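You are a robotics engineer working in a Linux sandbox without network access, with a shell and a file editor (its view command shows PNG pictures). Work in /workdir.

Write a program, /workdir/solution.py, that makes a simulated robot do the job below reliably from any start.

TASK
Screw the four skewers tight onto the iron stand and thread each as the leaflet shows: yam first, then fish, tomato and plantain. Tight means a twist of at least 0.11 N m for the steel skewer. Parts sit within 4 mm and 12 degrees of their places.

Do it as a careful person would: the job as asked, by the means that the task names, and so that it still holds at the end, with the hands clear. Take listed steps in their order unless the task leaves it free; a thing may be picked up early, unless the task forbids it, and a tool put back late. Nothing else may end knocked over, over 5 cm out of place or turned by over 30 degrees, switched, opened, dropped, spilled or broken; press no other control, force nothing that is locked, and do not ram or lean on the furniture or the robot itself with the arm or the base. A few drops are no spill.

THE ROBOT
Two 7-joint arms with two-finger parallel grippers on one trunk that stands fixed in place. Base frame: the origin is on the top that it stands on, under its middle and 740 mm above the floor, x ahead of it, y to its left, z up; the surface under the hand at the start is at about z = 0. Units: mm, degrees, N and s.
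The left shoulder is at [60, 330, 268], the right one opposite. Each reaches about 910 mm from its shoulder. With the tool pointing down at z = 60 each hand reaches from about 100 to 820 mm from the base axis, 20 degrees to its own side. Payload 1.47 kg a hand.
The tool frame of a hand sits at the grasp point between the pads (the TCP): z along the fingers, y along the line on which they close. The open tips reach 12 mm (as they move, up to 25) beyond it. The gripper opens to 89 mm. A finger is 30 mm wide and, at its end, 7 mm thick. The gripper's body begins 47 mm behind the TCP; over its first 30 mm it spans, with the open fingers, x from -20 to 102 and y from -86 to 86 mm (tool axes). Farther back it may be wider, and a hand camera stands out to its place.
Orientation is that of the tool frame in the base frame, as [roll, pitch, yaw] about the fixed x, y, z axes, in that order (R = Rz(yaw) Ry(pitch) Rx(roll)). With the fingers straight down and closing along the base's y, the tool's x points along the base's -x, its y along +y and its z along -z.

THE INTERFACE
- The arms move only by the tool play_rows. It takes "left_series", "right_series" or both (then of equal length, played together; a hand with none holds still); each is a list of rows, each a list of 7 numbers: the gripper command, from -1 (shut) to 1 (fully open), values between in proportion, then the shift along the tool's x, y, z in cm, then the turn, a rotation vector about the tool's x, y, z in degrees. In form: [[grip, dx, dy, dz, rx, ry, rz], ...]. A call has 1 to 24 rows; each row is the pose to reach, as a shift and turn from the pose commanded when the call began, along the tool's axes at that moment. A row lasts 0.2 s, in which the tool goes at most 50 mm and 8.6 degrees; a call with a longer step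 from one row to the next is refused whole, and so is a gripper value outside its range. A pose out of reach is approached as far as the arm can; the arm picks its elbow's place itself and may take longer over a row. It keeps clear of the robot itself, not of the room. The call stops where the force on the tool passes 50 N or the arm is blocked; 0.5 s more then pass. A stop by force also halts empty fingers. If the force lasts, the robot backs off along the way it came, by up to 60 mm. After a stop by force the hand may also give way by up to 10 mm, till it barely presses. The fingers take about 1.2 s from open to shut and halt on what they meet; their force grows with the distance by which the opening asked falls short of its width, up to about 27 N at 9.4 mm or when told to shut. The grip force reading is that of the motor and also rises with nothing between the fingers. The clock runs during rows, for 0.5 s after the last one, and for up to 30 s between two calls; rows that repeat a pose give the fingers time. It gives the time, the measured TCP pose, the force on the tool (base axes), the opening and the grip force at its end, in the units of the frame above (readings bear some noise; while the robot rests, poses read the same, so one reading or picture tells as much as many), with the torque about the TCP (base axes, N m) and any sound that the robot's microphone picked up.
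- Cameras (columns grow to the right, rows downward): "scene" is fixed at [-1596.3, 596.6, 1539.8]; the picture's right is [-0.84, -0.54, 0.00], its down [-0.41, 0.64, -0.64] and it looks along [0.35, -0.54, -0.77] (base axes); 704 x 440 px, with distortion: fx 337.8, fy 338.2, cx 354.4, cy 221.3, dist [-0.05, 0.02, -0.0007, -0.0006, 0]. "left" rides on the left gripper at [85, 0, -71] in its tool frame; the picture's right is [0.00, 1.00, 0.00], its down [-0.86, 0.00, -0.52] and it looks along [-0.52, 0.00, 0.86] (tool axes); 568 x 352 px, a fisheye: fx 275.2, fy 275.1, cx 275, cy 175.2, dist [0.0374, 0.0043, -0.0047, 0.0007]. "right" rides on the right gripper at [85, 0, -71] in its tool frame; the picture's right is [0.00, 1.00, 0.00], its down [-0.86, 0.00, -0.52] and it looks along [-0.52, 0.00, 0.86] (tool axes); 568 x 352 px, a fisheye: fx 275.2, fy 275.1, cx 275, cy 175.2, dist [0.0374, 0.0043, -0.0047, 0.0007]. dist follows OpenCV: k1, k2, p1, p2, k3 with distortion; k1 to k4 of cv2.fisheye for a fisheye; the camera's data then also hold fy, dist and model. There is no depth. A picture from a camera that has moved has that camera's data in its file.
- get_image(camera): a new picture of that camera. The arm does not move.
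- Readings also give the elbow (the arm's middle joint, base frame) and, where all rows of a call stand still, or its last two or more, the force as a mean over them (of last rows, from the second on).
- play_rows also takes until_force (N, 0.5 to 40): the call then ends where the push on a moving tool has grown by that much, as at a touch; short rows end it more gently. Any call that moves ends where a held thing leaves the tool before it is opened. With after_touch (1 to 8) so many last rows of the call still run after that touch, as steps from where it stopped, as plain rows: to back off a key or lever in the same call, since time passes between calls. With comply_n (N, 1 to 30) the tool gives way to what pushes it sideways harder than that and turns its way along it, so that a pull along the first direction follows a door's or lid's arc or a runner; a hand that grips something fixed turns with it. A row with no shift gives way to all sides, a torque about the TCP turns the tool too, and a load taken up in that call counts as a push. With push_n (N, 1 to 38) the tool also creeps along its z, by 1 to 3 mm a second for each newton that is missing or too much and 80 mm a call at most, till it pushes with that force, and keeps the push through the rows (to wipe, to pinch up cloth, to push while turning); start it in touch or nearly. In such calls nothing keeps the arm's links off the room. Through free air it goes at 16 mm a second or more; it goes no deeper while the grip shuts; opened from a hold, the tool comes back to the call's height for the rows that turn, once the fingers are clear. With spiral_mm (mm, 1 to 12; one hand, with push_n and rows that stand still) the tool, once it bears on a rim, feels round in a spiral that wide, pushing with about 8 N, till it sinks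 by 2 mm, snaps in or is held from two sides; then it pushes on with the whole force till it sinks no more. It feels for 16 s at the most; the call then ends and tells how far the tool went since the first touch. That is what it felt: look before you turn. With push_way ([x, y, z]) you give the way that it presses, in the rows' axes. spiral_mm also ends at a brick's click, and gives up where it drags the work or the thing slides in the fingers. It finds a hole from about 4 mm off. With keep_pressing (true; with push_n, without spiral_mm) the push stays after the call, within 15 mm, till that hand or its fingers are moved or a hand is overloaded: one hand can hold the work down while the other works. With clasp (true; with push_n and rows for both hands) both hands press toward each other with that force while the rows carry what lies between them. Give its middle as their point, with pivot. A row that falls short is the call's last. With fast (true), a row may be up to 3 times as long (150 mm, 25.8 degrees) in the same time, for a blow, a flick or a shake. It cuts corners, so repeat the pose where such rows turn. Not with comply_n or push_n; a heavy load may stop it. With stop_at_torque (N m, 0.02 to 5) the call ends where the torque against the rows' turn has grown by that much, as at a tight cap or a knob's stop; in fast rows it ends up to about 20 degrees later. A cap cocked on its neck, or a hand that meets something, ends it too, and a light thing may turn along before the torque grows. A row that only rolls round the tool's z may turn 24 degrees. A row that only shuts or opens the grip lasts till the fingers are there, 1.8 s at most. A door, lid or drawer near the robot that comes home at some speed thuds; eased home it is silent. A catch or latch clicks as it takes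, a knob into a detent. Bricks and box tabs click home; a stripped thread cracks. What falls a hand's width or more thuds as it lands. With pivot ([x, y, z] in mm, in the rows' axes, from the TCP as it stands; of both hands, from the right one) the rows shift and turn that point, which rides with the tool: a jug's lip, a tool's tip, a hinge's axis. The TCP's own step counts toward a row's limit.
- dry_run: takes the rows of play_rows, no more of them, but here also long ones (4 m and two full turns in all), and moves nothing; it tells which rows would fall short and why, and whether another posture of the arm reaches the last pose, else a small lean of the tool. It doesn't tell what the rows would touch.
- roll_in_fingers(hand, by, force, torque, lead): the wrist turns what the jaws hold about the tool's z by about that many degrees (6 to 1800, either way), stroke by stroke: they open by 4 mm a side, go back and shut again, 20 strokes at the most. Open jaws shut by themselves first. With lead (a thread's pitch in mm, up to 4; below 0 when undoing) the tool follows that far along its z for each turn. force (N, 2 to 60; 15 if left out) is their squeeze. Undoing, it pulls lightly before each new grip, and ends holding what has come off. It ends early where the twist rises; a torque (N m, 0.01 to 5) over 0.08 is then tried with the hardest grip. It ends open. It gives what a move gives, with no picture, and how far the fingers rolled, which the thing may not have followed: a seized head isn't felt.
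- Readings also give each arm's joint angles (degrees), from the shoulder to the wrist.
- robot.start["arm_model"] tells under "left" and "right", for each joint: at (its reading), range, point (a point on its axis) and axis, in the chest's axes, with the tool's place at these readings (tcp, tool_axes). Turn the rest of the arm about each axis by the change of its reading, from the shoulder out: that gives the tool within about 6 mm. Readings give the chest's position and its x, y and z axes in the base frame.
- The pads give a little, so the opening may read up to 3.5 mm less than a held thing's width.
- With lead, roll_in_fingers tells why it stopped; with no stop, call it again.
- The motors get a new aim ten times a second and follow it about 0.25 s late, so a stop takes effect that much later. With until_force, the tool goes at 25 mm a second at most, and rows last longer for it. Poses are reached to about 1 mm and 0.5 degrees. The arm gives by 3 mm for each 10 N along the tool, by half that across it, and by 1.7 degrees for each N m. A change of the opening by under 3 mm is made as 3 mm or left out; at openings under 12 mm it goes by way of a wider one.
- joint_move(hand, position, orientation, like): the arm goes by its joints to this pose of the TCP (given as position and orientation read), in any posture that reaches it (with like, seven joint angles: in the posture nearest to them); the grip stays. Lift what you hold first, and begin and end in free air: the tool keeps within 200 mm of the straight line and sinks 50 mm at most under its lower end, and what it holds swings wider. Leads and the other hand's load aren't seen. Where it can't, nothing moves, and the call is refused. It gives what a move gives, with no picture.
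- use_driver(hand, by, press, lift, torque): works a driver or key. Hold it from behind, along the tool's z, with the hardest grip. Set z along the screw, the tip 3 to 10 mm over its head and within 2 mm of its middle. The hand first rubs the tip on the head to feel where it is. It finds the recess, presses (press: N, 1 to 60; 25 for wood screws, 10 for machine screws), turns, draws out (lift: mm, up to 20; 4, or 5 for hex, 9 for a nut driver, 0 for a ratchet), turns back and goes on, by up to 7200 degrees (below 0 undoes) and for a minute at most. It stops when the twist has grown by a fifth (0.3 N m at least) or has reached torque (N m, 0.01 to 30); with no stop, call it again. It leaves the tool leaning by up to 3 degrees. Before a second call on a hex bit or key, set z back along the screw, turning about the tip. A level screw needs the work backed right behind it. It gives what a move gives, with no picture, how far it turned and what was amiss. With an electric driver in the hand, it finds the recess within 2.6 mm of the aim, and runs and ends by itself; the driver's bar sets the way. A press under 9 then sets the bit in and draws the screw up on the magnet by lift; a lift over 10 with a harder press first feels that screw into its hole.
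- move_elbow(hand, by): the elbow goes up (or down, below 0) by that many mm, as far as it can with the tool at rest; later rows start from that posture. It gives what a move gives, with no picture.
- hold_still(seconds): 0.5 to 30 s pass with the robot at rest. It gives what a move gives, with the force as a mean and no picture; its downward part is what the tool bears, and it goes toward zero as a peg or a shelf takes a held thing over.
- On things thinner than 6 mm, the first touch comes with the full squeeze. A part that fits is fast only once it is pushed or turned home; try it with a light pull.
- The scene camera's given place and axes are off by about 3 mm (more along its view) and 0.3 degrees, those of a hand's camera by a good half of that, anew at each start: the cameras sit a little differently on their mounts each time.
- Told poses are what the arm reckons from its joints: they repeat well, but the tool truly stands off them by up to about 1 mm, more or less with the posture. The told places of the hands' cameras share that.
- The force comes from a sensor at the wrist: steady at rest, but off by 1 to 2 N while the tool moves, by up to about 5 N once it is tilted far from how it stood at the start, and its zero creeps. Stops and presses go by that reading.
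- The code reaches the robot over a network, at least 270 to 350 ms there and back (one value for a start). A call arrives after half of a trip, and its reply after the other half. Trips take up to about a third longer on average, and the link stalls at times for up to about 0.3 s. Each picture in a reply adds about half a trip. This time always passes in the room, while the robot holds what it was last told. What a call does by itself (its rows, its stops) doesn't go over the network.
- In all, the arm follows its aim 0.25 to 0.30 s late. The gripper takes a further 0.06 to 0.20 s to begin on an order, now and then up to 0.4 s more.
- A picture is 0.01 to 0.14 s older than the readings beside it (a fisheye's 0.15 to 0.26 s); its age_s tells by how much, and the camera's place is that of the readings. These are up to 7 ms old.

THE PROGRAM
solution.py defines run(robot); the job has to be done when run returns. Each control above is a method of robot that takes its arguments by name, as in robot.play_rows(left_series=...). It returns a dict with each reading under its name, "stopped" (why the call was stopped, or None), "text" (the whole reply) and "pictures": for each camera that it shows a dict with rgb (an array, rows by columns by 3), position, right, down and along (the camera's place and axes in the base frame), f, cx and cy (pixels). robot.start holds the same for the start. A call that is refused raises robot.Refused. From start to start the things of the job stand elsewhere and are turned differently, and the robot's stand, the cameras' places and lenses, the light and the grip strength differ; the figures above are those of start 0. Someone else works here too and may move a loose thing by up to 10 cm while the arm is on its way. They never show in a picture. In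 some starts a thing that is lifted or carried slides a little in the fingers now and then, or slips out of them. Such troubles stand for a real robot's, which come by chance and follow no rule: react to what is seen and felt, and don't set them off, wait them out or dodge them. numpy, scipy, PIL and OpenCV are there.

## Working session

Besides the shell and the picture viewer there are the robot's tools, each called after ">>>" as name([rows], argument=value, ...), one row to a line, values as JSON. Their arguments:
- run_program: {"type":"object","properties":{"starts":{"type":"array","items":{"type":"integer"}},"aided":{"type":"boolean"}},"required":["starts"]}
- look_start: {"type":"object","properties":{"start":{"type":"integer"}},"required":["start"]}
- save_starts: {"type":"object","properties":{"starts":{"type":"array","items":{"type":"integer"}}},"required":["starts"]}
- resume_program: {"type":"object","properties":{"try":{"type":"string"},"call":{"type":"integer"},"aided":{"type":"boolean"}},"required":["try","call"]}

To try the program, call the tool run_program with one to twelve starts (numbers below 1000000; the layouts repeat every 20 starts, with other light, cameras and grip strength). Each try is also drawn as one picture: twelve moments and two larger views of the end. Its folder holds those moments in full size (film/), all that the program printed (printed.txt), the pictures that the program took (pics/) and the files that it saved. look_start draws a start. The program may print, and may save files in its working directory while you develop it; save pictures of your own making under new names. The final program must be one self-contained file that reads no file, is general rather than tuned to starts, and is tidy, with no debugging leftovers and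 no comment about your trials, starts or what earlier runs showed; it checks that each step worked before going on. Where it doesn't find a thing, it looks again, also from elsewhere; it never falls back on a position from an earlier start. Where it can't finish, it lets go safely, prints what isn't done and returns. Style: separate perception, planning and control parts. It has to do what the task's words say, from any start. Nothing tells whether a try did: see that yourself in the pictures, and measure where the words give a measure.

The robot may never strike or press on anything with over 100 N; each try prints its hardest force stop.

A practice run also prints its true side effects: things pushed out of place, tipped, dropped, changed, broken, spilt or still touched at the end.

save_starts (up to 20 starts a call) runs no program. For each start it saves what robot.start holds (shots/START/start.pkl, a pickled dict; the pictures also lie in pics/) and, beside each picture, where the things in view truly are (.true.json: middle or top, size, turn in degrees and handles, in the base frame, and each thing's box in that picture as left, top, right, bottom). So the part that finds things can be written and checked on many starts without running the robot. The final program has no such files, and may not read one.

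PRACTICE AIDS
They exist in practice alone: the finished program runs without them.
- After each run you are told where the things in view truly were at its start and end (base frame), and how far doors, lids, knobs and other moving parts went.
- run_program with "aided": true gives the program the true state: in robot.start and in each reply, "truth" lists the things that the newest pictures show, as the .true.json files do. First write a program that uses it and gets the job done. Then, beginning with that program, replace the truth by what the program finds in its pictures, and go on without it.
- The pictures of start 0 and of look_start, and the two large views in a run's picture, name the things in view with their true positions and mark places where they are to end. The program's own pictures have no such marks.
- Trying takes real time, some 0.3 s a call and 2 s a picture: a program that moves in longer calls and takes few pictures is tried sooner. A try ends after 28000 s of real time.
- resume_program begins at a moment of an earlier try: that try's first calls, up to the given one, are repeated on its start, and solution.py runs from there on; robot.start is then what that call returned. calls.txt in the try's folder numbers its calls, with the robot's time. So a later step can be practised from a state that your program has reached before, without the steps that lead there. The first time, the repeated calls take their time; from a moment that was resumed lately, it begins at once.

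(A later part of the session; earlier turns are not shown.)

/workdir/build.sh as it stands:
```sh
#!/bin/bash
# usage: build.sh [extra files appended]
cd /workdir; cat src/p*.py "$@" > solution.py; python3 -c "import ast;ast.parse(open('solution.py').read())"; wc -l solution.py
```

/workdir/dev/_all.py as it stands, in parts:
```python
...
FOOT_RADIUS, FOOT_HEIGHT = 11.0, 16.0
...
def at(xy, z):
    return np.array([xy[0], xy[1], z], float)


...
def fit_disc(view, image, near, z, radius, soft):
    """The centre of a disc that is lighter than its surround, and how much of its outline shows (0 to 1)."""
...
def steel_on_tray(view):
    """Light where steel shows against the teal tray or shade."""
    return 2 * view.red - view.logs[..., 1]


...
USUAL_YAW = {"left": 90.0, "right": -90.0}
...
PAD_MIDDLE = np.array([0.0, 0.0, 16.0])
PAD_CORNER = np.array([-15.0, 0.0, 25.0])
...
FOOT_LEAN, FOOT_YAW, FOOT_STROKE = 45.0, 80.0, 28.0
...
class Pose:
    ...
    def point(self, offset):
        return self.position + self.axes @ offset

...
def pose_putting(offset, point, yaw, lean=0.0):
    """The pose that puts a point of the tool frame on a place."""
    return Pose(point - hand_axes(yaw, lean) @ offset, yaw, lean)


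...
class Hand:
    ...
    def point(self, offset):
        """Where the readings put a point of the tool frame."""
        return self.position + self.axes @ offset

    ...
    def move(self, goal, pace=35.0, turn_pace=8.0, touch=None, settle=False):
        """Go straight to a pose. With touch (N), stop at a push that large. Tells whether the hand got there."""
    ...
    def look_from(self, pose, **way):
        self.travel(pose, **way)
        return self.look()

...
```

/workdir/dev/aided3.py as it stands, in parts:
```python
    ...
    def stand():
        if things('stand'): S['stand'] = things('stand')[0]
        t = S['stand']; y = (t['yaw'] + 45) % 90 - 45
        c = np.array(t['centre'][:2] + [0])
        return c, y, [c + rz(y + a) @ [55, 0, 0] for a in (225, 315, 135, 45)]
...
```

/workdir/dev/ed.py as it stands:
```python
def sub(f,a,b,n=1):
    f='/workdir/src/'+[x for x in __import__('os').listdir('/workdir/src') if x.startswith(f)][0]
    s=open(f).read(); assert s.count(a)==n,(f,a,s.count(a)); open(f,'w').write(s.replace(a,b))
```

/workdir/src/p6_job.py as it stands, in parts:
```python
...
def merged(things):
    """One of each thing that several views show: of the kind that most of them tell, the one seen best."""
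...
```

```bash
cd /workdir/dev && cat > /tmp/e.py <<'EOF'
from ed import sub
sub('p4','''    return pose_putting(PAD_MIDDLE, at(piece.place, piece.floor + 2 + 9 * np.cos(slope) + 15 * np.sin(slope)), yaw, lean)
''','''    height = piece.floor + 2 + 9 * np.cos(slope) + 15 * np.sin(slope)
    return pose_putting(PAD_MIDDLE, at(piece.place, height), yaw, lean)
''')
sub('p4','with their lowest corner 3 mm over its floor','with their lowest corner just over its floor')
sub('p6','''            poses = [Pose(at(stand.centre, height + 20 * attempt), share * USUAL_YAW[hand.side]) for share in (0.2, 1.0)]
            views = [hand.look_from(pose, height=height) for pose in poses]
''','''            above = at(stand.centre, height + 20 * attempt)
            views = [hand.look_from(Pose(above, share * USUAL_YAW[hand.side]), height=height) for share in (0.2, 1.0)]
''')
sub('p6','''        return max((fallen for fallen in found if fallen.quality > 0.6), key=lambda fallen: fallen.quality, default=None)
''','''        return next((fallen for fallen in merged(found) if fallen.quality > 0.6), None)
''')
sub('p6','''        centre, quality = fit_disc(view, steel_on_tray(view), skewer.place, skewer.floor + FOOT_HEIGHT, FOOT_RADIUS, 0.25)
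''','''        foot_top = skewer.floor + FOOT_HEIGHT
        centre, quality = fit_disc(view, steel_on_tray(view), skewer.place, foot_top, FOOT_RADIUS, 0.25)
''')
sub('p6','''            hand.move(pose_putting(PAD_CORNER, hand.aim.point(PAD_CORNER), hand.aim.yaw - step, FOOT_LEAN), turn_pace=2.5)
''','''            turned = pose_putting(PAD_CORNER, hand.aim.point(PAD_CORNER), hand.aim.yaw - step, FOOT_LEAN)
            hand.move(turned, turn_pace=2.5)
''')
EOF
PYTHONPATH=. python3 /tmp/e.py; cd ..; awk 'length>120{print FILENAME":"FNR": "length}' src/*.py; ./build.sh dev/harness.py
```

```text
1680 solution.py
```

>>> run_program(starts=[500,501,502,503,504,505,506,507,508,509,510,511], aided=true)

```text
start 500: the program ran to its end; ended at 1341 s after 738 calls; force stops 0; side effects: none; picture: runs/036_start500/film.png
truly, at the start (base frame, mm): iron skewer stand middle [247.0, -154.0, 13.0], turned -84.0 degrees; yam chunk middle [209.0, 202.0, 15.0], turned -90.0 degrees; fish chunk middle [198.0, -312.0, 15.0], turned -90.0 degrees; cherry tomato middle [198.0, -378.0, 17.0], turned -90.0 degrees; plantain chunk middle [273.0, 202.0, 14.0], turned -90.0 degrees; yam chunk middle [209.0, 144.0, 15.0], turned -90.0 degrees; fish chunk middle [256.0, -312.0, 15.0], turned -90.0 degrees; cherry tomato middle [256.0, -378.0, 17.0], turned -90.0 degrees; plantain chunk middle [273.0, 144.0, 14.0], turned -90.0 degrees; yam chunk middle [209.0, 86.0, 15.0], turned -90.0 degrees; fish chunk middle [314.0, -312.0, 15.0], turned -90.0 degrees; cherry tomato middle [314.0, -378.0, 17.0], turned -90.0 degrees; plantain chunk middle [273.0, 86.0, 14.0], turned -90.0 degrees; yam chunk middle [209.0, 28.0, 15.0], turned -90.0 degrees; fish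 chunk middle [372.0, -312.0, 15.0], turned -90.0 degrees; cherry tomato middle [372.0, -378.0, 17.0], turned -90.0 degrees
truly, at the end (base frame, mm): iron skewer stand middle [246.0, -153.0, 13.0], turned -84.0 degrees; yam chunk middle [281.0, -110.0, 43.0], turned -82.0 degrees; fish chunk middle [281.0, -110.0, 65.0], turned -82.0 degrees; cherry tomato middle [280.0, -109.0, 88.0], turned -83.0 degrees; plantain chunk middle [203.0, -119.0, 110.0], turned -83.0 degrees; yam chunk middle [202.0, -118.0, 43.0], turned -76.0 degrees; fish chunk middle [202.0, -118.0, 65.0], turned -88.0 degrees; cherry tomato middle [203.0, -118.0, 88.0], turned -83.0 degrees; plantain chunk middle [289.0, -187.0, 110.0], turned -82.0 degrees; fish chunk middle [289.0, -187.0, 65.0], turned -82.0 degrees; plantain chunk middle [212.0, -196.0, 110.0], turned -78.0 degrees; yam chunk middle [212.0, -196.0, 43.0], turned -84.0 degrees; fish chunk middle [212.0, -196.0, 65.0], turned -81.0 degrees; cherry tomato middle [212.0, -195.0, 88.0], turned -83.0 degrees; plantain chunk middle [280.0, -110.0, 110.0], turned -41.0 degrees; steel skewer middle [280.0, -110.0, 78.0], turned -90.0 degrees
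Setback: the fingers closed on no yam.
Done. The skewers took 0.22, 0.26, 0.25, 0.23 N m.

start 501: the program ran to its end; ended at 1328 s after 733 calls; force stops 0; side effects: none; picture: runs/036_start501/film.png
truly, at the start (base frame, mm): iron skewer stand middle [351.0, -168.0, 13.0], turned -90.0 degrees; yam chunk middle [259.0, 152.0, 15.0], turned -90.0 degrees; fish chunk middle [248.0, -362.0, 15.0], turned -90.0 degrees; cherry tomato middle [248.0, -428.0, 17.0], turned -90.0 degrees; plantain chunk middle [323.0, 152.0, 14.0], turned -90.0 degrees; yam chunk middle [259.0, 94.0, 15.0], turned -90.0 degrees; fish chunk middle [306.0, -362.0, 15.0], turned -90.0 degrees; cherry tomato middle [306.0, -428.0, 17.0], turned -90.0 degrees; plantain chunk middle [323.0, 94.0, 14.0], turned -90.0 degrees; yam chunk middle [259.0, 36.0, 15.0], turned -90.0 degrees; fish chunk middle [364.0, -362.0, 15.0], turned -90.0 degrees; cherry tomato middle [364.0, -428.0, 17.0], turned -90.0 degrees; plantain chunk middle [323.0, 36.0, 14.0], turned -90.0 degrees; yam chunk middle [259.0, -22.0, 15.0], turned -90.0 degrees; fish chunk middle [422.0, -362.0, 15.0], turned -90.0 degrees; cherry tomato middle [422.0, -428.0, 17.0], turned -90.0 degrees
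truly, at the end (base frame, mm): iron skewer stand middle [351.0, -169.0, 13.0], turned -90.0 degrees; yam chunk middle [390.0, -130.0, 43.0], turned -91.0 degrees; fish chunk middle [389.0, -130.0, 65.0], turned -91.0 degrees; cherry tomato middle [390.0, -129.0, 88.0], turned -90.0 degrees; plantain chunk middle [312.0, -130.0, 110.0], turned -91.0 degrees; yam chunk middle [312.0, -129.0, 43.0], turned -86.0 degrees; fish chunk middle [312.0, -129.0, 65.0], turned -92.0 degrees; cherry tomato middle [312.0, -128.0, 88.0], turned -90.0 degrees; plantain chunk middle [389.0, -207.0, 110.0], turned -91.0 degrees; yam chunk middle [389.0, -208.0, 43.0], turned -91.0 degrees; fish chunk middle [389.0, -207.0, 65.0], turned -91.0 degrees; plantain chunk middle [311.0, -208.0, 110.0], turned -90.0 degrees; yam chunk middle [311.0, -207.0, 43.0], turned -91.0 degrees; fish chunk middle [311.0, -207.0, 65.0], turned -87.0 degrees; cherry tomato middle [312.0, -206.0, 88.0], turned -86.0 degrees; plantain chunk middle [391.0, -130.0, 110.0], turned -35.0 degrees
A part is no longer where it was seen; looking for it again.
Done. The skewers took 0.25, 0.24, 0.21, 0.21 N m.

start 502: the program ran to its end; ended at 1203 s after 631 calls; force stops 0; side effects: none; picture: runs/036_start502/film.png
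truly, at the start (base frame, mm): iron skewer stand middle [306.0, -188.0, 13.0], turned -87.0 degrees; yam chunk middle [259.0, 152.0, 15.0], turned -90.0 degrees; fish chunk middle [246.0, -359.0, 15.0], turned -86.0 degrees; cherry tomato middle [251.0, -425.0, 17.0], turned -86.0 degrees; plantain chunk middle [323.0, 152.0, 14.0], turned -90.0 degrees; yam chunk middle [259.0, 94.0, 15.0], turned -90.0 degrees; fish chunk middle [304.0, -355.0, 15.0], turned -86.0 degrees; cherry tomato middle [309.0, -421.0, 17.0], turned -86.0 degrees; plantain chunk middle [323.0, 94.0, 14.0], turned -90.0 degrees; yam chunk middle [259.0, 36.0, 15.0], turned -90.0 degrees; fish chunk middle [362.0, -351.0, 15.0], turned -86.0 degrees; cherry tomato middle [367.0, -416.0, 17.0], turned -86.0 degrees; plantain chunk middle [341.0, 34.0, 14.0], turned 171.0 degrees; yam chunk middle [259.0, -22.0, 15.0], turned -90.0 degrees; fish chunk middle [420.0, -346.0, 15.0], turned -86.0 degrees; cherry tomato middle [425.0, -412.0, 17.0], turned -86.0 degrees
truly, at the end (base frame, mm): iron skewer stand middle [306.0, -187.0, 13.0], turned -87.0 degrees; yam chunk middle [343.0, -147.0, 43.0], turned -87.0 degrees; fish chunk middle [343.0, -147.0, 65.0], turned -87.0 degrees; cherry tomato middle [343.0, -145.0, 88.0], turned -82.0 degrees; plantain chunk middle [344.0, -146.0, 110.0], turned -88.0 degrees; yam chunk middle [265.0, -149.0, 43.0], turned -79.0 degrees; fish chunk middle [266.0, -150.0, 65.0], turned -87.0 degrees; cherry tomato middle [266.0, -149.0, 88.0], turned -82.0 degrees; plantain chunk middle [266.0, -149.0, 110.0], turned -89.0 degrees; yam chunk middle [347.0, -224.0, 43.0], turned -87.0 degrees; fish chunk middle [347.0, -223.0, 65.0], turned -87.0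 degrees; plantain chunk middle [268.0, -228.0, 110.0], turned 177.0 degrees; yam chunk middle [269.0, -227.0, 43.0], turned -79.0 degrees; fish chunk middle [269.0, -228.0, 65.0], turned -71.0 degrees; cherry tomato middle [269.0, -227.0, 88.0], turned -82.0 degrees; plantain chunk middle [347.0, -225.0, 110.0], turned -77.0 degrees
Done. The skewers took 0.24, 0.26, 0.22, 0.27 N m.

start 503: the program ran to its end; ended at 1272 s after 725 calls; force stops 0; side effects: none; picture: runs/036_start503/film.png
truly, at the start (base frame, mm): iron skewer stand middle [302.0, -120.0, 13.0], turned -91.0 degrees; yam chunk middle [259.0, 202.0, 15.0], turned -90.0 degrees; fish chunk middle [252.0, -303.0, 15.0], turned -98.0 degrees; cherry tomato middle [243.0, -368.0, 17.0], turned -98.0 degrees; plantain chunk middle [323.0, 202.0, 14.0], turned -90.0 degrees; yam chunk middle [259.0, 144.0, 15.0], turned -90.0 degrees; fish chunk middle [310.0, -311.0, 15.0], turned -98.0 degrees; cherry tomato middle [300.0, -376.0, 17.0], turned -98.0 degrees; plantain chunk middle [323.0, 144.0, 14.0], turned -90.0 degrees; yam chunk middle [259.0, 86.0, 15.0], turned -90.0 degrees; fish chunk middle [367.0, -319.0, 15.0], turned -98.0 degrees; cherry tomato middle [358.0, -384.0, 17.0], turned -98.0 degrees; plantain chunk middle [323.0, 86.0, 14.0], turned -90.0 degrees; yam chunk middle [259.0, 28.0, 15.0], turned -90.0 degrees; fish chunk middle [424.0, -327.0, 15.0], turned -98.0 degrees; cherry tomato middle [415.0, -392.0, 17.0], turned -98.0 degrees
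truly, at the end (base frame, mm): iron skewer stand middle [302.0, -120.0, 13.0], turned -91.0 degrees; fish chunk middle [341.0, -82.0, 65.0], turned -90.0 degrees; cherry tomato middle [342.0, -81.0, 88.0], turned -101.0 degrees; plantain chunk middle [264.0, -81.0, 110.0], turned -90.0 degrees; yam chunk middle [341.0, -160.0, 43.0], turned -87.0 degrees; fish chunk middle [264.0, -80.0, 65.0], turned -90.0 degrees; plantain chunk middle [341.0, -160.0, 110.0], turned -90.0 degrees; yam chunk middle [263.0, -158.0, 43.0], turned -80.0 degrees; fish chunk middle [340.0, -161.0, 65.0], turned -87.0 degrees; cherry tomato middle [341.0, -159.0, 88.0], turned -100.0 degrees; plantain chunk middle [262.0, -159.0, 110.0], turned -78.0 degrees; yam chunk middle [341.0, -82.0, 43.0], turned -90.0 degrees; fish chunk middle [263.0, -158.0, 65.0], turned -89.0 degrees; cherry tomato middle [262.0, -158.0, 88.0], turned -100.0 degrees; plantain chunk middle [341.0, -82.0, 110.0], turned 135.0 degrees; steel skewer middle [342.0, -82.0, 78.0], turned -90.0 degrees
A part is no longer where it was seen; looking for it again.
A part is no longer where it was seen; looking for it again.
Setback: no loose fish is in sight.
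Done. The skewers took 0.22, 0.26, 0.26, 0.23 N m.

start 504: the program ran to its end; ended at 1181 s after 655 calls; force stops 0; side effects: none; picture: runs/036_start504/film.png
truly, at the start (base frame, mm): iron skewer stand middle [306.0, -184.0, 13.0], turned -97.0 degrees; yam chunk middle [259.0, 152.0, 15.0], turned -90.0 degrees; fish chunk middle [248.0, -362.0, 15.0], turned -90.0 degrees; cherry tomato middle [248.0, -428.0, 17.0], turned -90.0 degrees; plantain chunk middle [323.0, 152.0, 14.0], turned -90.0 degrees; yam chunk middle [259.0, 94.0, 15.0], turned -90.0 degrees; fish chunk middle [306.0, -362.0, 15.0], turned -90.0 degrees; cherry tomato middle [306.0, -428.0, 17.0], turned -90.0 degrees; plantain chunk middle [337.0, 97.0, 14.0], turned -18.0 degrees; yam chunk middle [259.0, 36.0, 15.0], turned -90.0 degrees; fish chunk middle [364.0, -362.0, 15.0], turned -90.0 degrees; cherry tomato middle [364.0, -428.0, 17.0], turned -90.0 degrees; plantain chunk middle [323.0, 36.0, 14.0], turned -90.0 degrees; yam chunk middle [259.0, -22.0, 15.0], turned -90.0 degrees; fish chunk middle [422.0, -362.0, 15.0], turned -90.0 degrees; cherry tomato middle [422.0, -428.0, 17.0], turned -90.0 degrees
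truly, at the end (base frame, mm): iron skewer stand middle [306.0, -184.0, 13.0], turned -97.0 degrees; yam chunk middle [273.0, -140.0, 43.0], turned -99.0 degrees; fish chunk middle [350.0, -150.0, 65.0], turned -97.0 degrees; cherry tomato middle [350.0, -150.0, 88.0], turned -97.0 degrees; plantain chunk middle [273.0, -139.0, 110.0], turned -97.0 degrees; yam chunk middle [340.0, -227.0, 43.0], turned -92.0 degrees; fish chunk middle [272.0, -140.0, 65.0], turned -97.0 degrees; cherry tomato middle [273.0, -140.0, 88.0], turned -98.0 degrees; plantain chunk middle [340.0, -227.0, 110.0], turned -25.0 degrees; yam chunk middle [263.0, -217.0, 43.0], turned -97.0 degrees; fish chunk middle [340.0, -227.0, 65.0], turned -98.0 degrees; cherry tomato middle [340.0, -227.0, 88.0], turned -97.0 degrees; plantain chunk middle [263.0, -218.0, 110.0], turned -96.0 degrees; yam chunk middle [350.0, -150.0, 43.0], turned -91.0 degrees; fish chunk middle [263.0, -217.0, 65.0], turned -97.0 degrees; cherry tomato middle [263.0, -217.0, 88.0], turned -92.0 degrees
Done. The skewers took 0.21, 0.19, 0.18, 0.22 N m.

start 505: the program ran to its end; ended at 1181 s after 654 calls; force stops 0; side effects: none; picture: runs/036_start505/film.png
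truly, at the start (base frame, mm): iron skewer stand middle [324.0, -194.0, 13.0], turned -81.0 degrees; yam chunk middle [257.0, 154.0, 15.0], turned -89.0 degrees; fish chunk middle [251.0, -360.0, 15.0], turned -98.0 degrees; cherry tomato middle [242.0, -426.0, 17.0], turned -98.0 degrees; plantain chunk middle [321.0, 155.0, 14.0], turned -89.0 degrees; yam chunk middle [258.0, 96.0, 15.0], turned -89.0 degrees; fish chunk middle [309.0, -368.0, 15.0], turned -98.0 degrees; cherry tomato middle [300.0, -434.0, 17.0], turned -98.0 degrees; plantain chunk middle [322.0, 97.0, 14.0], turned -89.0 degrees; yam chunk middle [260.0, 38.0, 15.0], turned -89.0 degrees; fish chunk middle [366.0, -376.0, 15.0], turned -98.0 degrees; cherry tomato middle [357.0, -442.0, 17.0], turned -98.0 degrees; plantain chunk middle [341.0, 40.0, 14.0], turned 29.0 degrees; yam chunk middle [261.0, -20.0, 15.0], turned -89.0 degrees; fish chunk middle [424.0, -384.0, 15.0], turned -98.0 degrees; cherry tomato middle [415.0, -450.0, 17.0], turned -98.0 degrees
truly, at the end (base frame, mm): iron skewer stand middle [323.0, -194.0, 13.0], turned -82.0 degrees; yam chunk middle [357.0, -149.0, 43.0], turned -85.0 degrees; fish chunk middle [357.0, -150.0, 65.0], turned -79.0 degrees; cherry tomato middle [356.0, -149.0, 88.0], turned -90.0 degrees; plantain chunk middle [356.0, -150.0, 110.0], turned -80.0 degrees; yam chunk middle [279.0, -161.0, 43.0], turned -77.0 degrees; fish chunk middle [279.0, -161.0, 65.0], turned -84.0 degrees; cherry tomato middle [279.0, -161.0, 88.0], turned -90.0 degrees; plantain chunk middle [279.0, -161.0, 110.0], turned -80.0 degrees; yam chunk middle [368.0, -227.0, 43.0], turned -86.0 degrees; fish chunk middle [368.0, -227.0, 65.0], turned -89.0 degrees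; plantain chunk middle [290.0, -239.0, 110.0], turned 40.0 degrees; yam chunk middle [290.0, -238.0, 43.0], turned -81.0 degrees; fish chunk middle [290.0, -238.0, 65.0], turned -79.0 degrees; cherry tomato middle [291.0, -237.0, 88.0], turned -91.0 degrees; plantain chunk middle [367.0, -227.0, 110.0], turned 45.0 degrees
Done. The skewers took 0.21, 0.22, 0.22, 0.22 N m.

start 506: the program ran to its end; ended at 1179 s after 640 calls; force stops 0; side effects: none; picture: runs/036_start506/film.png
truly, at the start (base frame, mm): iron skewer stand middle [298.0, -204.0, 13.0], turned -90.0 degrees; yam chunk middle [259.0, 152.0, 15.0], turned -90.0 degrees; fish chunk middle [248.0, -362.0, 15.0], turned -90.0 degrees; cherry tomato middle [248.0, -428.0, 17.0], turned -90.0 degrees; plantain chunk middle [323.0, 152.0, 14.0], turned -90.0 degrees; yam chunk middle [259.0, 94.0, 15.0], turned -90.0 degrees; fish chunk middle [306.0, -362.0, 15.0], turned -90.0 degrees; cherry tomato middle [306.0, -428.0, 17.0], turned -90.0 degrees; plantain chunk middle [323.0, 94.0, 14.0], turned -90.0 degrees; yam chunk middle [259.0, 36.0, 15.0], turned -90.0 degrees; fish chunk middle [364.0, -362.0, 15.0], turned -90.0 degrees; cherry tomato middle [364.0, -428.0, 17.0], turned -90.0 degrees; plantain chunk middle [323.0, 36.0, 14.0], turned -90.0 degrees; yam chunk middle [259.0, -22.0, 15.0], turned -90.0 degrees; fish chunk middle [422.0, -362.0, 15.0], turned -90.0 degrees; cherry tomato middle [422.0, -428.0, 17.0], turned -90.0 degrees
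truly, at the end (base frame, mm): iron skewer stand middle [298.0, -204.0, 13.0], turned -90.0 degrees; yam chunk middle [260.0, -165.0, 43.0], turned -89.0 degrees; fish chunk middle [337.0, -165.0, 65.0], turned -89.0 degrees; cherry tomato middle [338.0, -164.0, 88.0], turned -90.0 degrees; plantain chunk middle [259.0, -166.0, 110.0], turned -90.0 degrees; yam chunk middle [337.0, -164.0, 43.0], turned -90.0 degrees; fish chunk middle [337.0, -242.0, 65.0], turned -94.0 degrees; cherry tomato middle [259.0, -165.0, 88.0], turned -90.0 degrees; plantain chunk middle [338.0, -243.0, 110.0], turned -89.0 degrees; yam chunk middle [338.0, -242.0, 43.0], turned -89.0 degrees; fish chunk middle [259.0, -165.0, 65.0], turned -91.0 degrees; plantain chunk middle [259.0, -244.0, 110.0], turned -85.0 degrees; yam chunk middle [260.0, -243.0, 43.0], turned -83.0 degrees; fish chunk middle [259.0, -242.0, 65.0], turned -76.0 degrees; cherry tomato middle [260.0, -242.0, 88.0], turned -89.0 degrees; plantain chunk middle [337.0, -166.0, 110.0], turned -167.0 degrees
Setback: the fingers closed on no yam.
Done. The skewers took 0.25, 0.23, 0.28, 0.24 N m.

start 507: the program ran to its end; ended at 2246 s after 1289 calls; force stops 0; side effects: none; picture: runs/036_start507/film.png
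truly, at the start (base frame, mm): iron skewer stand middle [267.0, -183.0, 13.0], turned 77.0 degrees; yam chunk middle [209.0, 152.0, 15.0], turned -90.0 degrees; fish chunk middle [196.0, -357.0, 15.0], turned -91.0 degrees; cherry tomato middle [195.0, -423.0, 17.0], turned -91.0 degrees; plantain chunk middle [273.0, 152.0, 14.0], turned -90.0 degrees; yam chunk middle [209.0, 94.0, 15.0], turned -90.0 degrees; fish chunk middle [254.0, -358.0, 15.0], turned -91.0 degrees; cherry tomato middle [252.0, -424.0, 17.0], turned -91.0 degrees; plantain chunk middle [273.0, 94.0, 14.0], turned -90.0 degrees; yam chunk middle [209.0, 36.0, 15.0], turned -90.0 degrees; fish chunk middle [312.0, -359.0, 15.0], turned -91.0 degrees; cherry tomato middle [310.0, -425.0, 17.0], turned -91.0 degrees; plantain chunk middle [273.0, 36.0, 14.0], turned -90.0 degrees; yam chunk middle [209.0, -22.0, 15.0], turned -90.0 degrees; fish chunk middle [370.0, -360.0, 15.0], turned -91.0 degrees; cherry tomato middle [368.0, -426.0, 17.0], turned -91.0 degrees
truly, at the end (base frame, mm): iron skewer stand middle [266.0, -179.0, 13.0], turned 78.0 degrees; yam chunk middle [236.0, -133.0, 43.0], turned -102.0 degrees; fish chunk middle [195.0, -357.0, 15.0], turned -93.0 degrees; cherry tomato middle [329.0, -174.0, 22.0], turned -50.0 degrees; plantain chunk middle [273.0, 152.0, 14.0], turned -90.0 degrees; yam chunk middle [297.0, -225.0, 43.0], turned -96.0 degrees; fish chunk middle [236.0, -132.0, 65.0], turned -92.0 degrees; cherry tomato middle [188.0, -254.0, 15.0], turned 6.0 degrees; plantain chunk middle [273.0, 94.0, 14.0], turned -90.0 degrees; yam chunk middle [220.0, -209.0, 43.0], turned -101.0 degrees; fish chunk middle [297.0, -225.0, 65.0], turned -96.0 degrees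; cherry tomato middle [258.0, -414.0, 19.0], turned -151.0 degrees; plantain chunk middle [273.0, 36.0, 14.0], turned -90.0 degrees; yam chunk middle [209.0, -22.0, 15.0], turned -90.0 degrees; fish chunk middle [220.0, -209.0, 65.0], turned -101.0 degrees; cherry tomato middle [259.0, -146.0, 21.0], turned -97.0 degrees
Setback: the skewer's foot doesn't go over the stud.
Setback: the left hand stopped in row 3 (left hand): the held thing left the tool; the commanded pose is now the measured one.
Setback: no loose skewer is in sight with room for the fingers round it.
Setback: no loose skewer is in sight with room for the fingers round it.
Setback: no loose skewer is in sight with room for the fingers round it.
Setback: the tomato doesn't show on its skewer.
Setback: the fingers closed on no tomato.
Setback: the tomato doesn't show on its skewer.
Setback: the tomato doesn't show on its skewer.
Setback: the tomato doesn't show on its skewer.
Setback: the tomato doesn't show on its skewer.
Setback: no loose tomato is in sight.
Setback: no loose tomato is in sight.
Setback: no loose tomato is in sight.
Setback: no loose tomato is in sight.
Setback: no loose tomato is in sight.
Setback: no loose tomato is in sight.
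Setback: no loose tomato is in sight.
Setback: no loose tomato is in sight.
Setback: no loose tomato is in sight.
Not done: skewer 1 lacks tomato, plantain; skewer 2 lacks tomato, plantain; skewer 3 lacks tomato, plantain; skewer 4 is not on the stand and bears no food.

start 508: the program ran to its end; ended at 1305 s after 710 calls; force stops 0; side effects: none; picture: runs/036_start508/film.png
truly, at the start (base frame, mm): iron skewer stand middle [309.0, -191.0, 13.0], turned -96.0 degrees; yam chunk middle [262.0, 157.0, 15.0], turned -94.0 degrees; fish chunk middle [248.0, -362.0, 15.0], turned -90.0 degrees; cherry tomato middle [248.0, -428.0, 17.0], turned -90.0 degrees; plantain chunk middle [326.0, 152.0, 14.0], turned -94.0 degrees; yam chunk middle [258.0, 99.0, 15.0], turned -94.0 degrees; fish chunk middle [306.0, -362.0, 15.0], turned -90.0 degrees; cherry tomato middle [306.0, -428.0, 17.0], turned -90.0 degrees; plantain chunk middle [322.0, 94.0, 14.0], turned -94.0 degrees; yam chunk middle [253.0, 41.0, 15.0], turned -94.0 degrees; fish chunk middle [364.0, -362.0, 15.0], turned -90.0 degrees; cherry tomato middle [364.0, -428.0, 17.0], turned -90.0 degrees; plantain chunk middle [317.0, 37.0, 14.0], turned -94.0 degrees; yam chunk middle [249.0, -16.0, 15.0], turned -94.0 degrees; fish chunk middle [422.0, -362.0, 15.0], turned -90.0 degrees; cherry tomato middle [422.0, -428.0, 17.0], turned -90.0 degrees
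truly, at the end (base frame, mm): iron skewer stand middle [309.0, -190.0, 13.0], turned -96.0 degrees; yam chunk middle [352.0, -155.0, 43.0], turned -98.0 degrees; fish chunk middle [352.0, -155.0, 65.0], turned -98.0 degrees; cherry tomato middle [351.0, -155.0, 88.0], turned -96.0 degrees; plantain chunk middle [352.0, -156.0, 110.0], turned -101.0 degrees; yam chunk middle [274.0, -147.0, 43.0], turned -88.0 degrees; fish chunk middle [274.0, -147.0, 65.0], turned -100.0 degrees; cherry tomato middle [274.0, -147.0, 88.0], turned -97.0 degrees; plantain chunk middle [342.0, -233.0, 110.0], turned -101.0 degrees; yam chunk middle [343.0, -233.0, 43.0], turned -94.0 degrees; fish chunk middle [343.0, -233.0, 65.0], turned -94.0 degrees; plantain chunk middle [265.0, -224.0, 110.0], turned -101.0 degrees; yam chunk middle [266.0, -224.0, 43.0], turned -95.0 degrees; fish chunk middle [266.0, -224.0, 65.0], turned -97.0 degrees; cherry tomato middle [265.0, -224.0, 88.0], turned -97.0 degrees; plantain chunk middle [274.0, -148.0, 110.0], turned -115.0 degrees
Done. The skewers took 0.21, 0.24, 0.22, 0.19 N m.

start 509: the program ran to its end; ended at 1377 s after 762 calls; force stops 0; side effects: none; picture: runs/036_start509/film.png
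truly, at the start (base frame, mm): iron skewer stand middle [248.0, -93.0, 13.0], turned -83.0 degrees; yam chunk middle [209.0, 252.0, 15.0], turned -90.0 degrees; fish chunk middle [198.0, -262.0, 15.0], turned -90.0 degrees; cherry tomato middle [198.0, -328.0, 17.0], turned -90.0 degrees; plantain chunk middle [273.0, 252.0, 14.0], turned -90.0 degrees; yam chunk middle [209.0, 194.0, 15.0], turned -90.0 degrees; fish chunk middle [256.0, -262.0, 15.0], turned -90.0 degrees; cherry tomato middle [256.0, -328.0, 17.0], turned -90.0 degrees; plantain chunk middle [273.0, 194.0, 14.0], turned -90.0 degrees; yam chunk middle [209.0, 136.0, 15.0], turned -90.0 degrees; fish chunk middle [314.0, -262.0, 15.0], turned -90.0 degrees; cherry tomato middle [314.0, -328.0, 17.0], turned -90.0 degrees; plantain chunk middle [273.0, 136.0, 14.0], turned -90.0 degrees; yam chunk middle [209.0, 78.0, 15.0], turned -90.0 degrees; fish chunk middle [372.0, -262.0, 15.0], turned -90.0 degrees; cherry tomato middle [372.0, -328.0, 17.0], turned -90.0 degrees
truly, at the end (base frame, mm): iron skewer stand middle [248.0, -92.0, 13.0], turned -83.0 degrees; yam chunk middle [283.0, -49.0, 43.0], turned -84.0 degrees; fish chunk middle [282.0, -49.0, 65.0], turned -85.0 degrees; cherry tomato middle [282.0, -48.0, 88.0], turned -84.0 degrees; plantain chunk middle [282.0, -48.0, 110.0], turned -78.0 degrees; yam chunk middle [204.0, -58.0, 43.0], turned -75.0 degrees; fish chunk middle [205.0, -58.0, 65.0], turned -86.0 degrees; cherry tomato middle [205.0, -57.0, 88.0], turned -84.0 degrees; plantain chunk middle [291.0, -127.0, 110.0], turned -84.0 degrees; yam chunk middle [291.0, -126.0, 43.0], turned -83.0 degrees; fish chunk middle [291.0, -126.0, 65.0], turned -84.0 degrees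; cherry tomato middle [291.0, -126.0, 88.0], turned -84.0 degrees; plantain chunk middle [213.0, -135.0, 110.0], turned -83.0 degrees; yam chunk middle [213.0, -135.0, 43.0], turned -84.0 degrees; fish chunk middle [214.0, -135.0, 65.0], turned -83.0 degrees; cherry tomato middle [214.0, -135.0, 88.0], turned -84.0 degrees
Done. The skewers took 0.19, 0.28, 0.20, 0.21 N m.

start 510: the program ran to its end; ended at 1273 s after 689 calls; force stops 0; side effects: none; picture: runs/036_start510/film.png
truly, at the start (base frame, mm): iron skewer stand middle [286.0, -172.0, 13.0], turned 93.0 degrees; yam chunk middle [259.0, 152.0, 15.0], turned -90.0 degrees; fish chunk middle [248.0, -366.0, 15.0], turned -93.0 degrees; cherry tomato middle [244.0, -432.0, 17.0], turned -93.0 degrees; plantain chunk middle [323.0, 152.0, 14.0], turned -90.0 degrees; yam chunk middle [259.0, 94.0, 15.0], turned -90.0 degrees; fish chunk middle [306.0, -369.0, 15.0], turned -93.0 degrees; cherry tomato middle [302.0, -435.0, 17.0], turned -93.0 degrees; plantain chunk middle [323.0, 94.0, 14.0], turned -90.0 degrees; yam chunk middle [259.0, 36.0, 15.0], turned -90.0 degrees; fish chunk middle [363.0, -372.0, 15.0], turned -93.0 degrees; cherry tomato middle [360.0, -438.0, 17.0], turned -93.0 degrees; plantain chunk middle [311.0, 23.0, 14.0], turned -68.0 degrees; yam chunk middle [259.0, -22.0, 15.0], turned -90.0 degrees; fish chunk middle [421.0, -375.0, 15.0], turned -93.0 degrees; cherry tomato middle [418.0, -441.0, 17.0], turned -93.0 degrees
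truly, at the end (base frame, mm): iron skewer stand middle [285.0, -173.0, 13.0], turned 93.0 degrees; yam chunk middle [326.0, -211.0, 43.0], turned -87.0 degrees; fish chunk middle [322.0, -132.0, 65.0], turned -87.0 degrees; cherry tomato middle [322.0, -131.0, 88.0], turned -91.0 degrees; plantain chunk middle [245.0, -137.0, 110.0], turned -87.0 degrees; yam chunk middle [249.0, -215.0, 43.0], turned -84.0 degrees; fish chunk middle [244.0, -137.0, 65.0], turned -88.0 degrees; cherry tomato middle [245.0, -136.0, 88.0], turned -92.0 degrees; plantain chunk middle [326.0, -211.0, 110.0], turned -87.0 degrees; yam chunk middle [323.0, -132.0, 43.0], turned -87.0 degrees; fish chunk middle [326.0, -210.0, 65.0], turned -90.0 degrees; plantain chunk middle [248.0, -215.0, 110.0], turned -65.0 degrees; yam chunk middle [244.0, -136.0, 43.0], turned -87.0 degrees; fish chunk middle [248.0, -215.0, 65.0], turned -88.0 degrees; cherry tomato middle [248.0, -213.0, 88.0], turned -91.0 degrees; plantain chunk middle [322.0, -132.0, 110.0], turned 45.0 degrees
Setback: the fingers closed on no fish.
Done. The skewers took 0.30, 0.27, 0.26, 0.30 N m.

start 511: the program ran to its end; ended at 1206 s after 661 calls; force stops 0; side effects: none; picture: runs/036_start511/film.png
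truly, at the start (base frame, mm): iron skewer stand middle [365.0, -196.0, 13.0], turned -84.0 degrees; yam chunk middle [259.0, 152.0, 15.0], turned -90.0 degrees; fish chunk middle [246.0, -364.0, 15.0], turned -93.0 degrees; cherry tomato middle [243.0, -430.0, 17.0], turned -93.0 degrees; plantain chunk middle [323.0, 152.0, 14.0], turned -90.0 degrees; yam chunk middle [259.0, 94.0, 15.0], turned -90.0 degrees; fish chunk middle [304.0, -367.0, 15.0], turned -93.0 degrees; cherry tomato middle [301.0, -433.0, 17.0], turned -93.0 degrees; plantain chunk middle [323.0, 94.0, 14.0], turned -90.0 degrees; yam chunk middle [259.0, 36.0, 15.0], turned -90.0 degrees; fish chunk middle [362.0, -369.0, 15.0], turned -93.0 degrees; cherry tomato middle [359.0, -435.0, 17.0], turned -93.0 degrees; plantain chunk middle [323.0, 36.0, 14.0], turned -90.0 degrees; yam chunk middle [259.0, -22.0, 15.0], turned -90.0 degrees; fish chunk middle [420.0, -372.0, 15.0], turned -93.0 degrees; cherry tomato middle [417.0, -438.0, 17.0], turned -93.0 degrees
truly, at the end (base frame, mm): iron skewer stand middle [364.0, -196.0, 13.0], turned -84.0 degrees; yam chunk middle [399.0, -154.0, 43.0], turned -84.0 degrees; fish chunk middle [399.0, -154.0, 65.0], turned -84.0 degrees; cherry tomato middle [399.0, -153.0, 88.0], turned -88.0 degrees; plantain chunk middle [398.0, -153.0, 110.0], turned -83.0 degrees; yam chunk middle [321.0, -161.0, 43.0], turned -79.0 degrees; fish chunk middle [321.0, -161.0, 65.0], turned -86.0 degrees; cherry tomato middle [321.0, -161.0, 88.0], turned -86.0 degrees; plantain chunk middle [322.0, -162.0, 110.0], turned -84.0 degrees; yam chunk middle [407.0, -231.0, 43.0], turned -83.0 degrees; fish chunk middle [407.0, -230.0, 65.0], turned -81.0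 degrees; cherry tomato middle [406.0, -230.0, 88.0], turned -92.0 degrees; plantain chunk middle [407.0, -231.0, 110.0], turned -78.0 degrees; yam chunk middle [329.0, -238.0, 43.0], turned -80.0 degrees; fish chunk middle [329.0, -239.0, 65.0], turned -85.0 degrees; cherry tomato middle [329.0, -238.0, 88.0], turned -87.0 degrees
Done. The skewers took 0.28, 0.22, 0.23, 0.26 N m.
```

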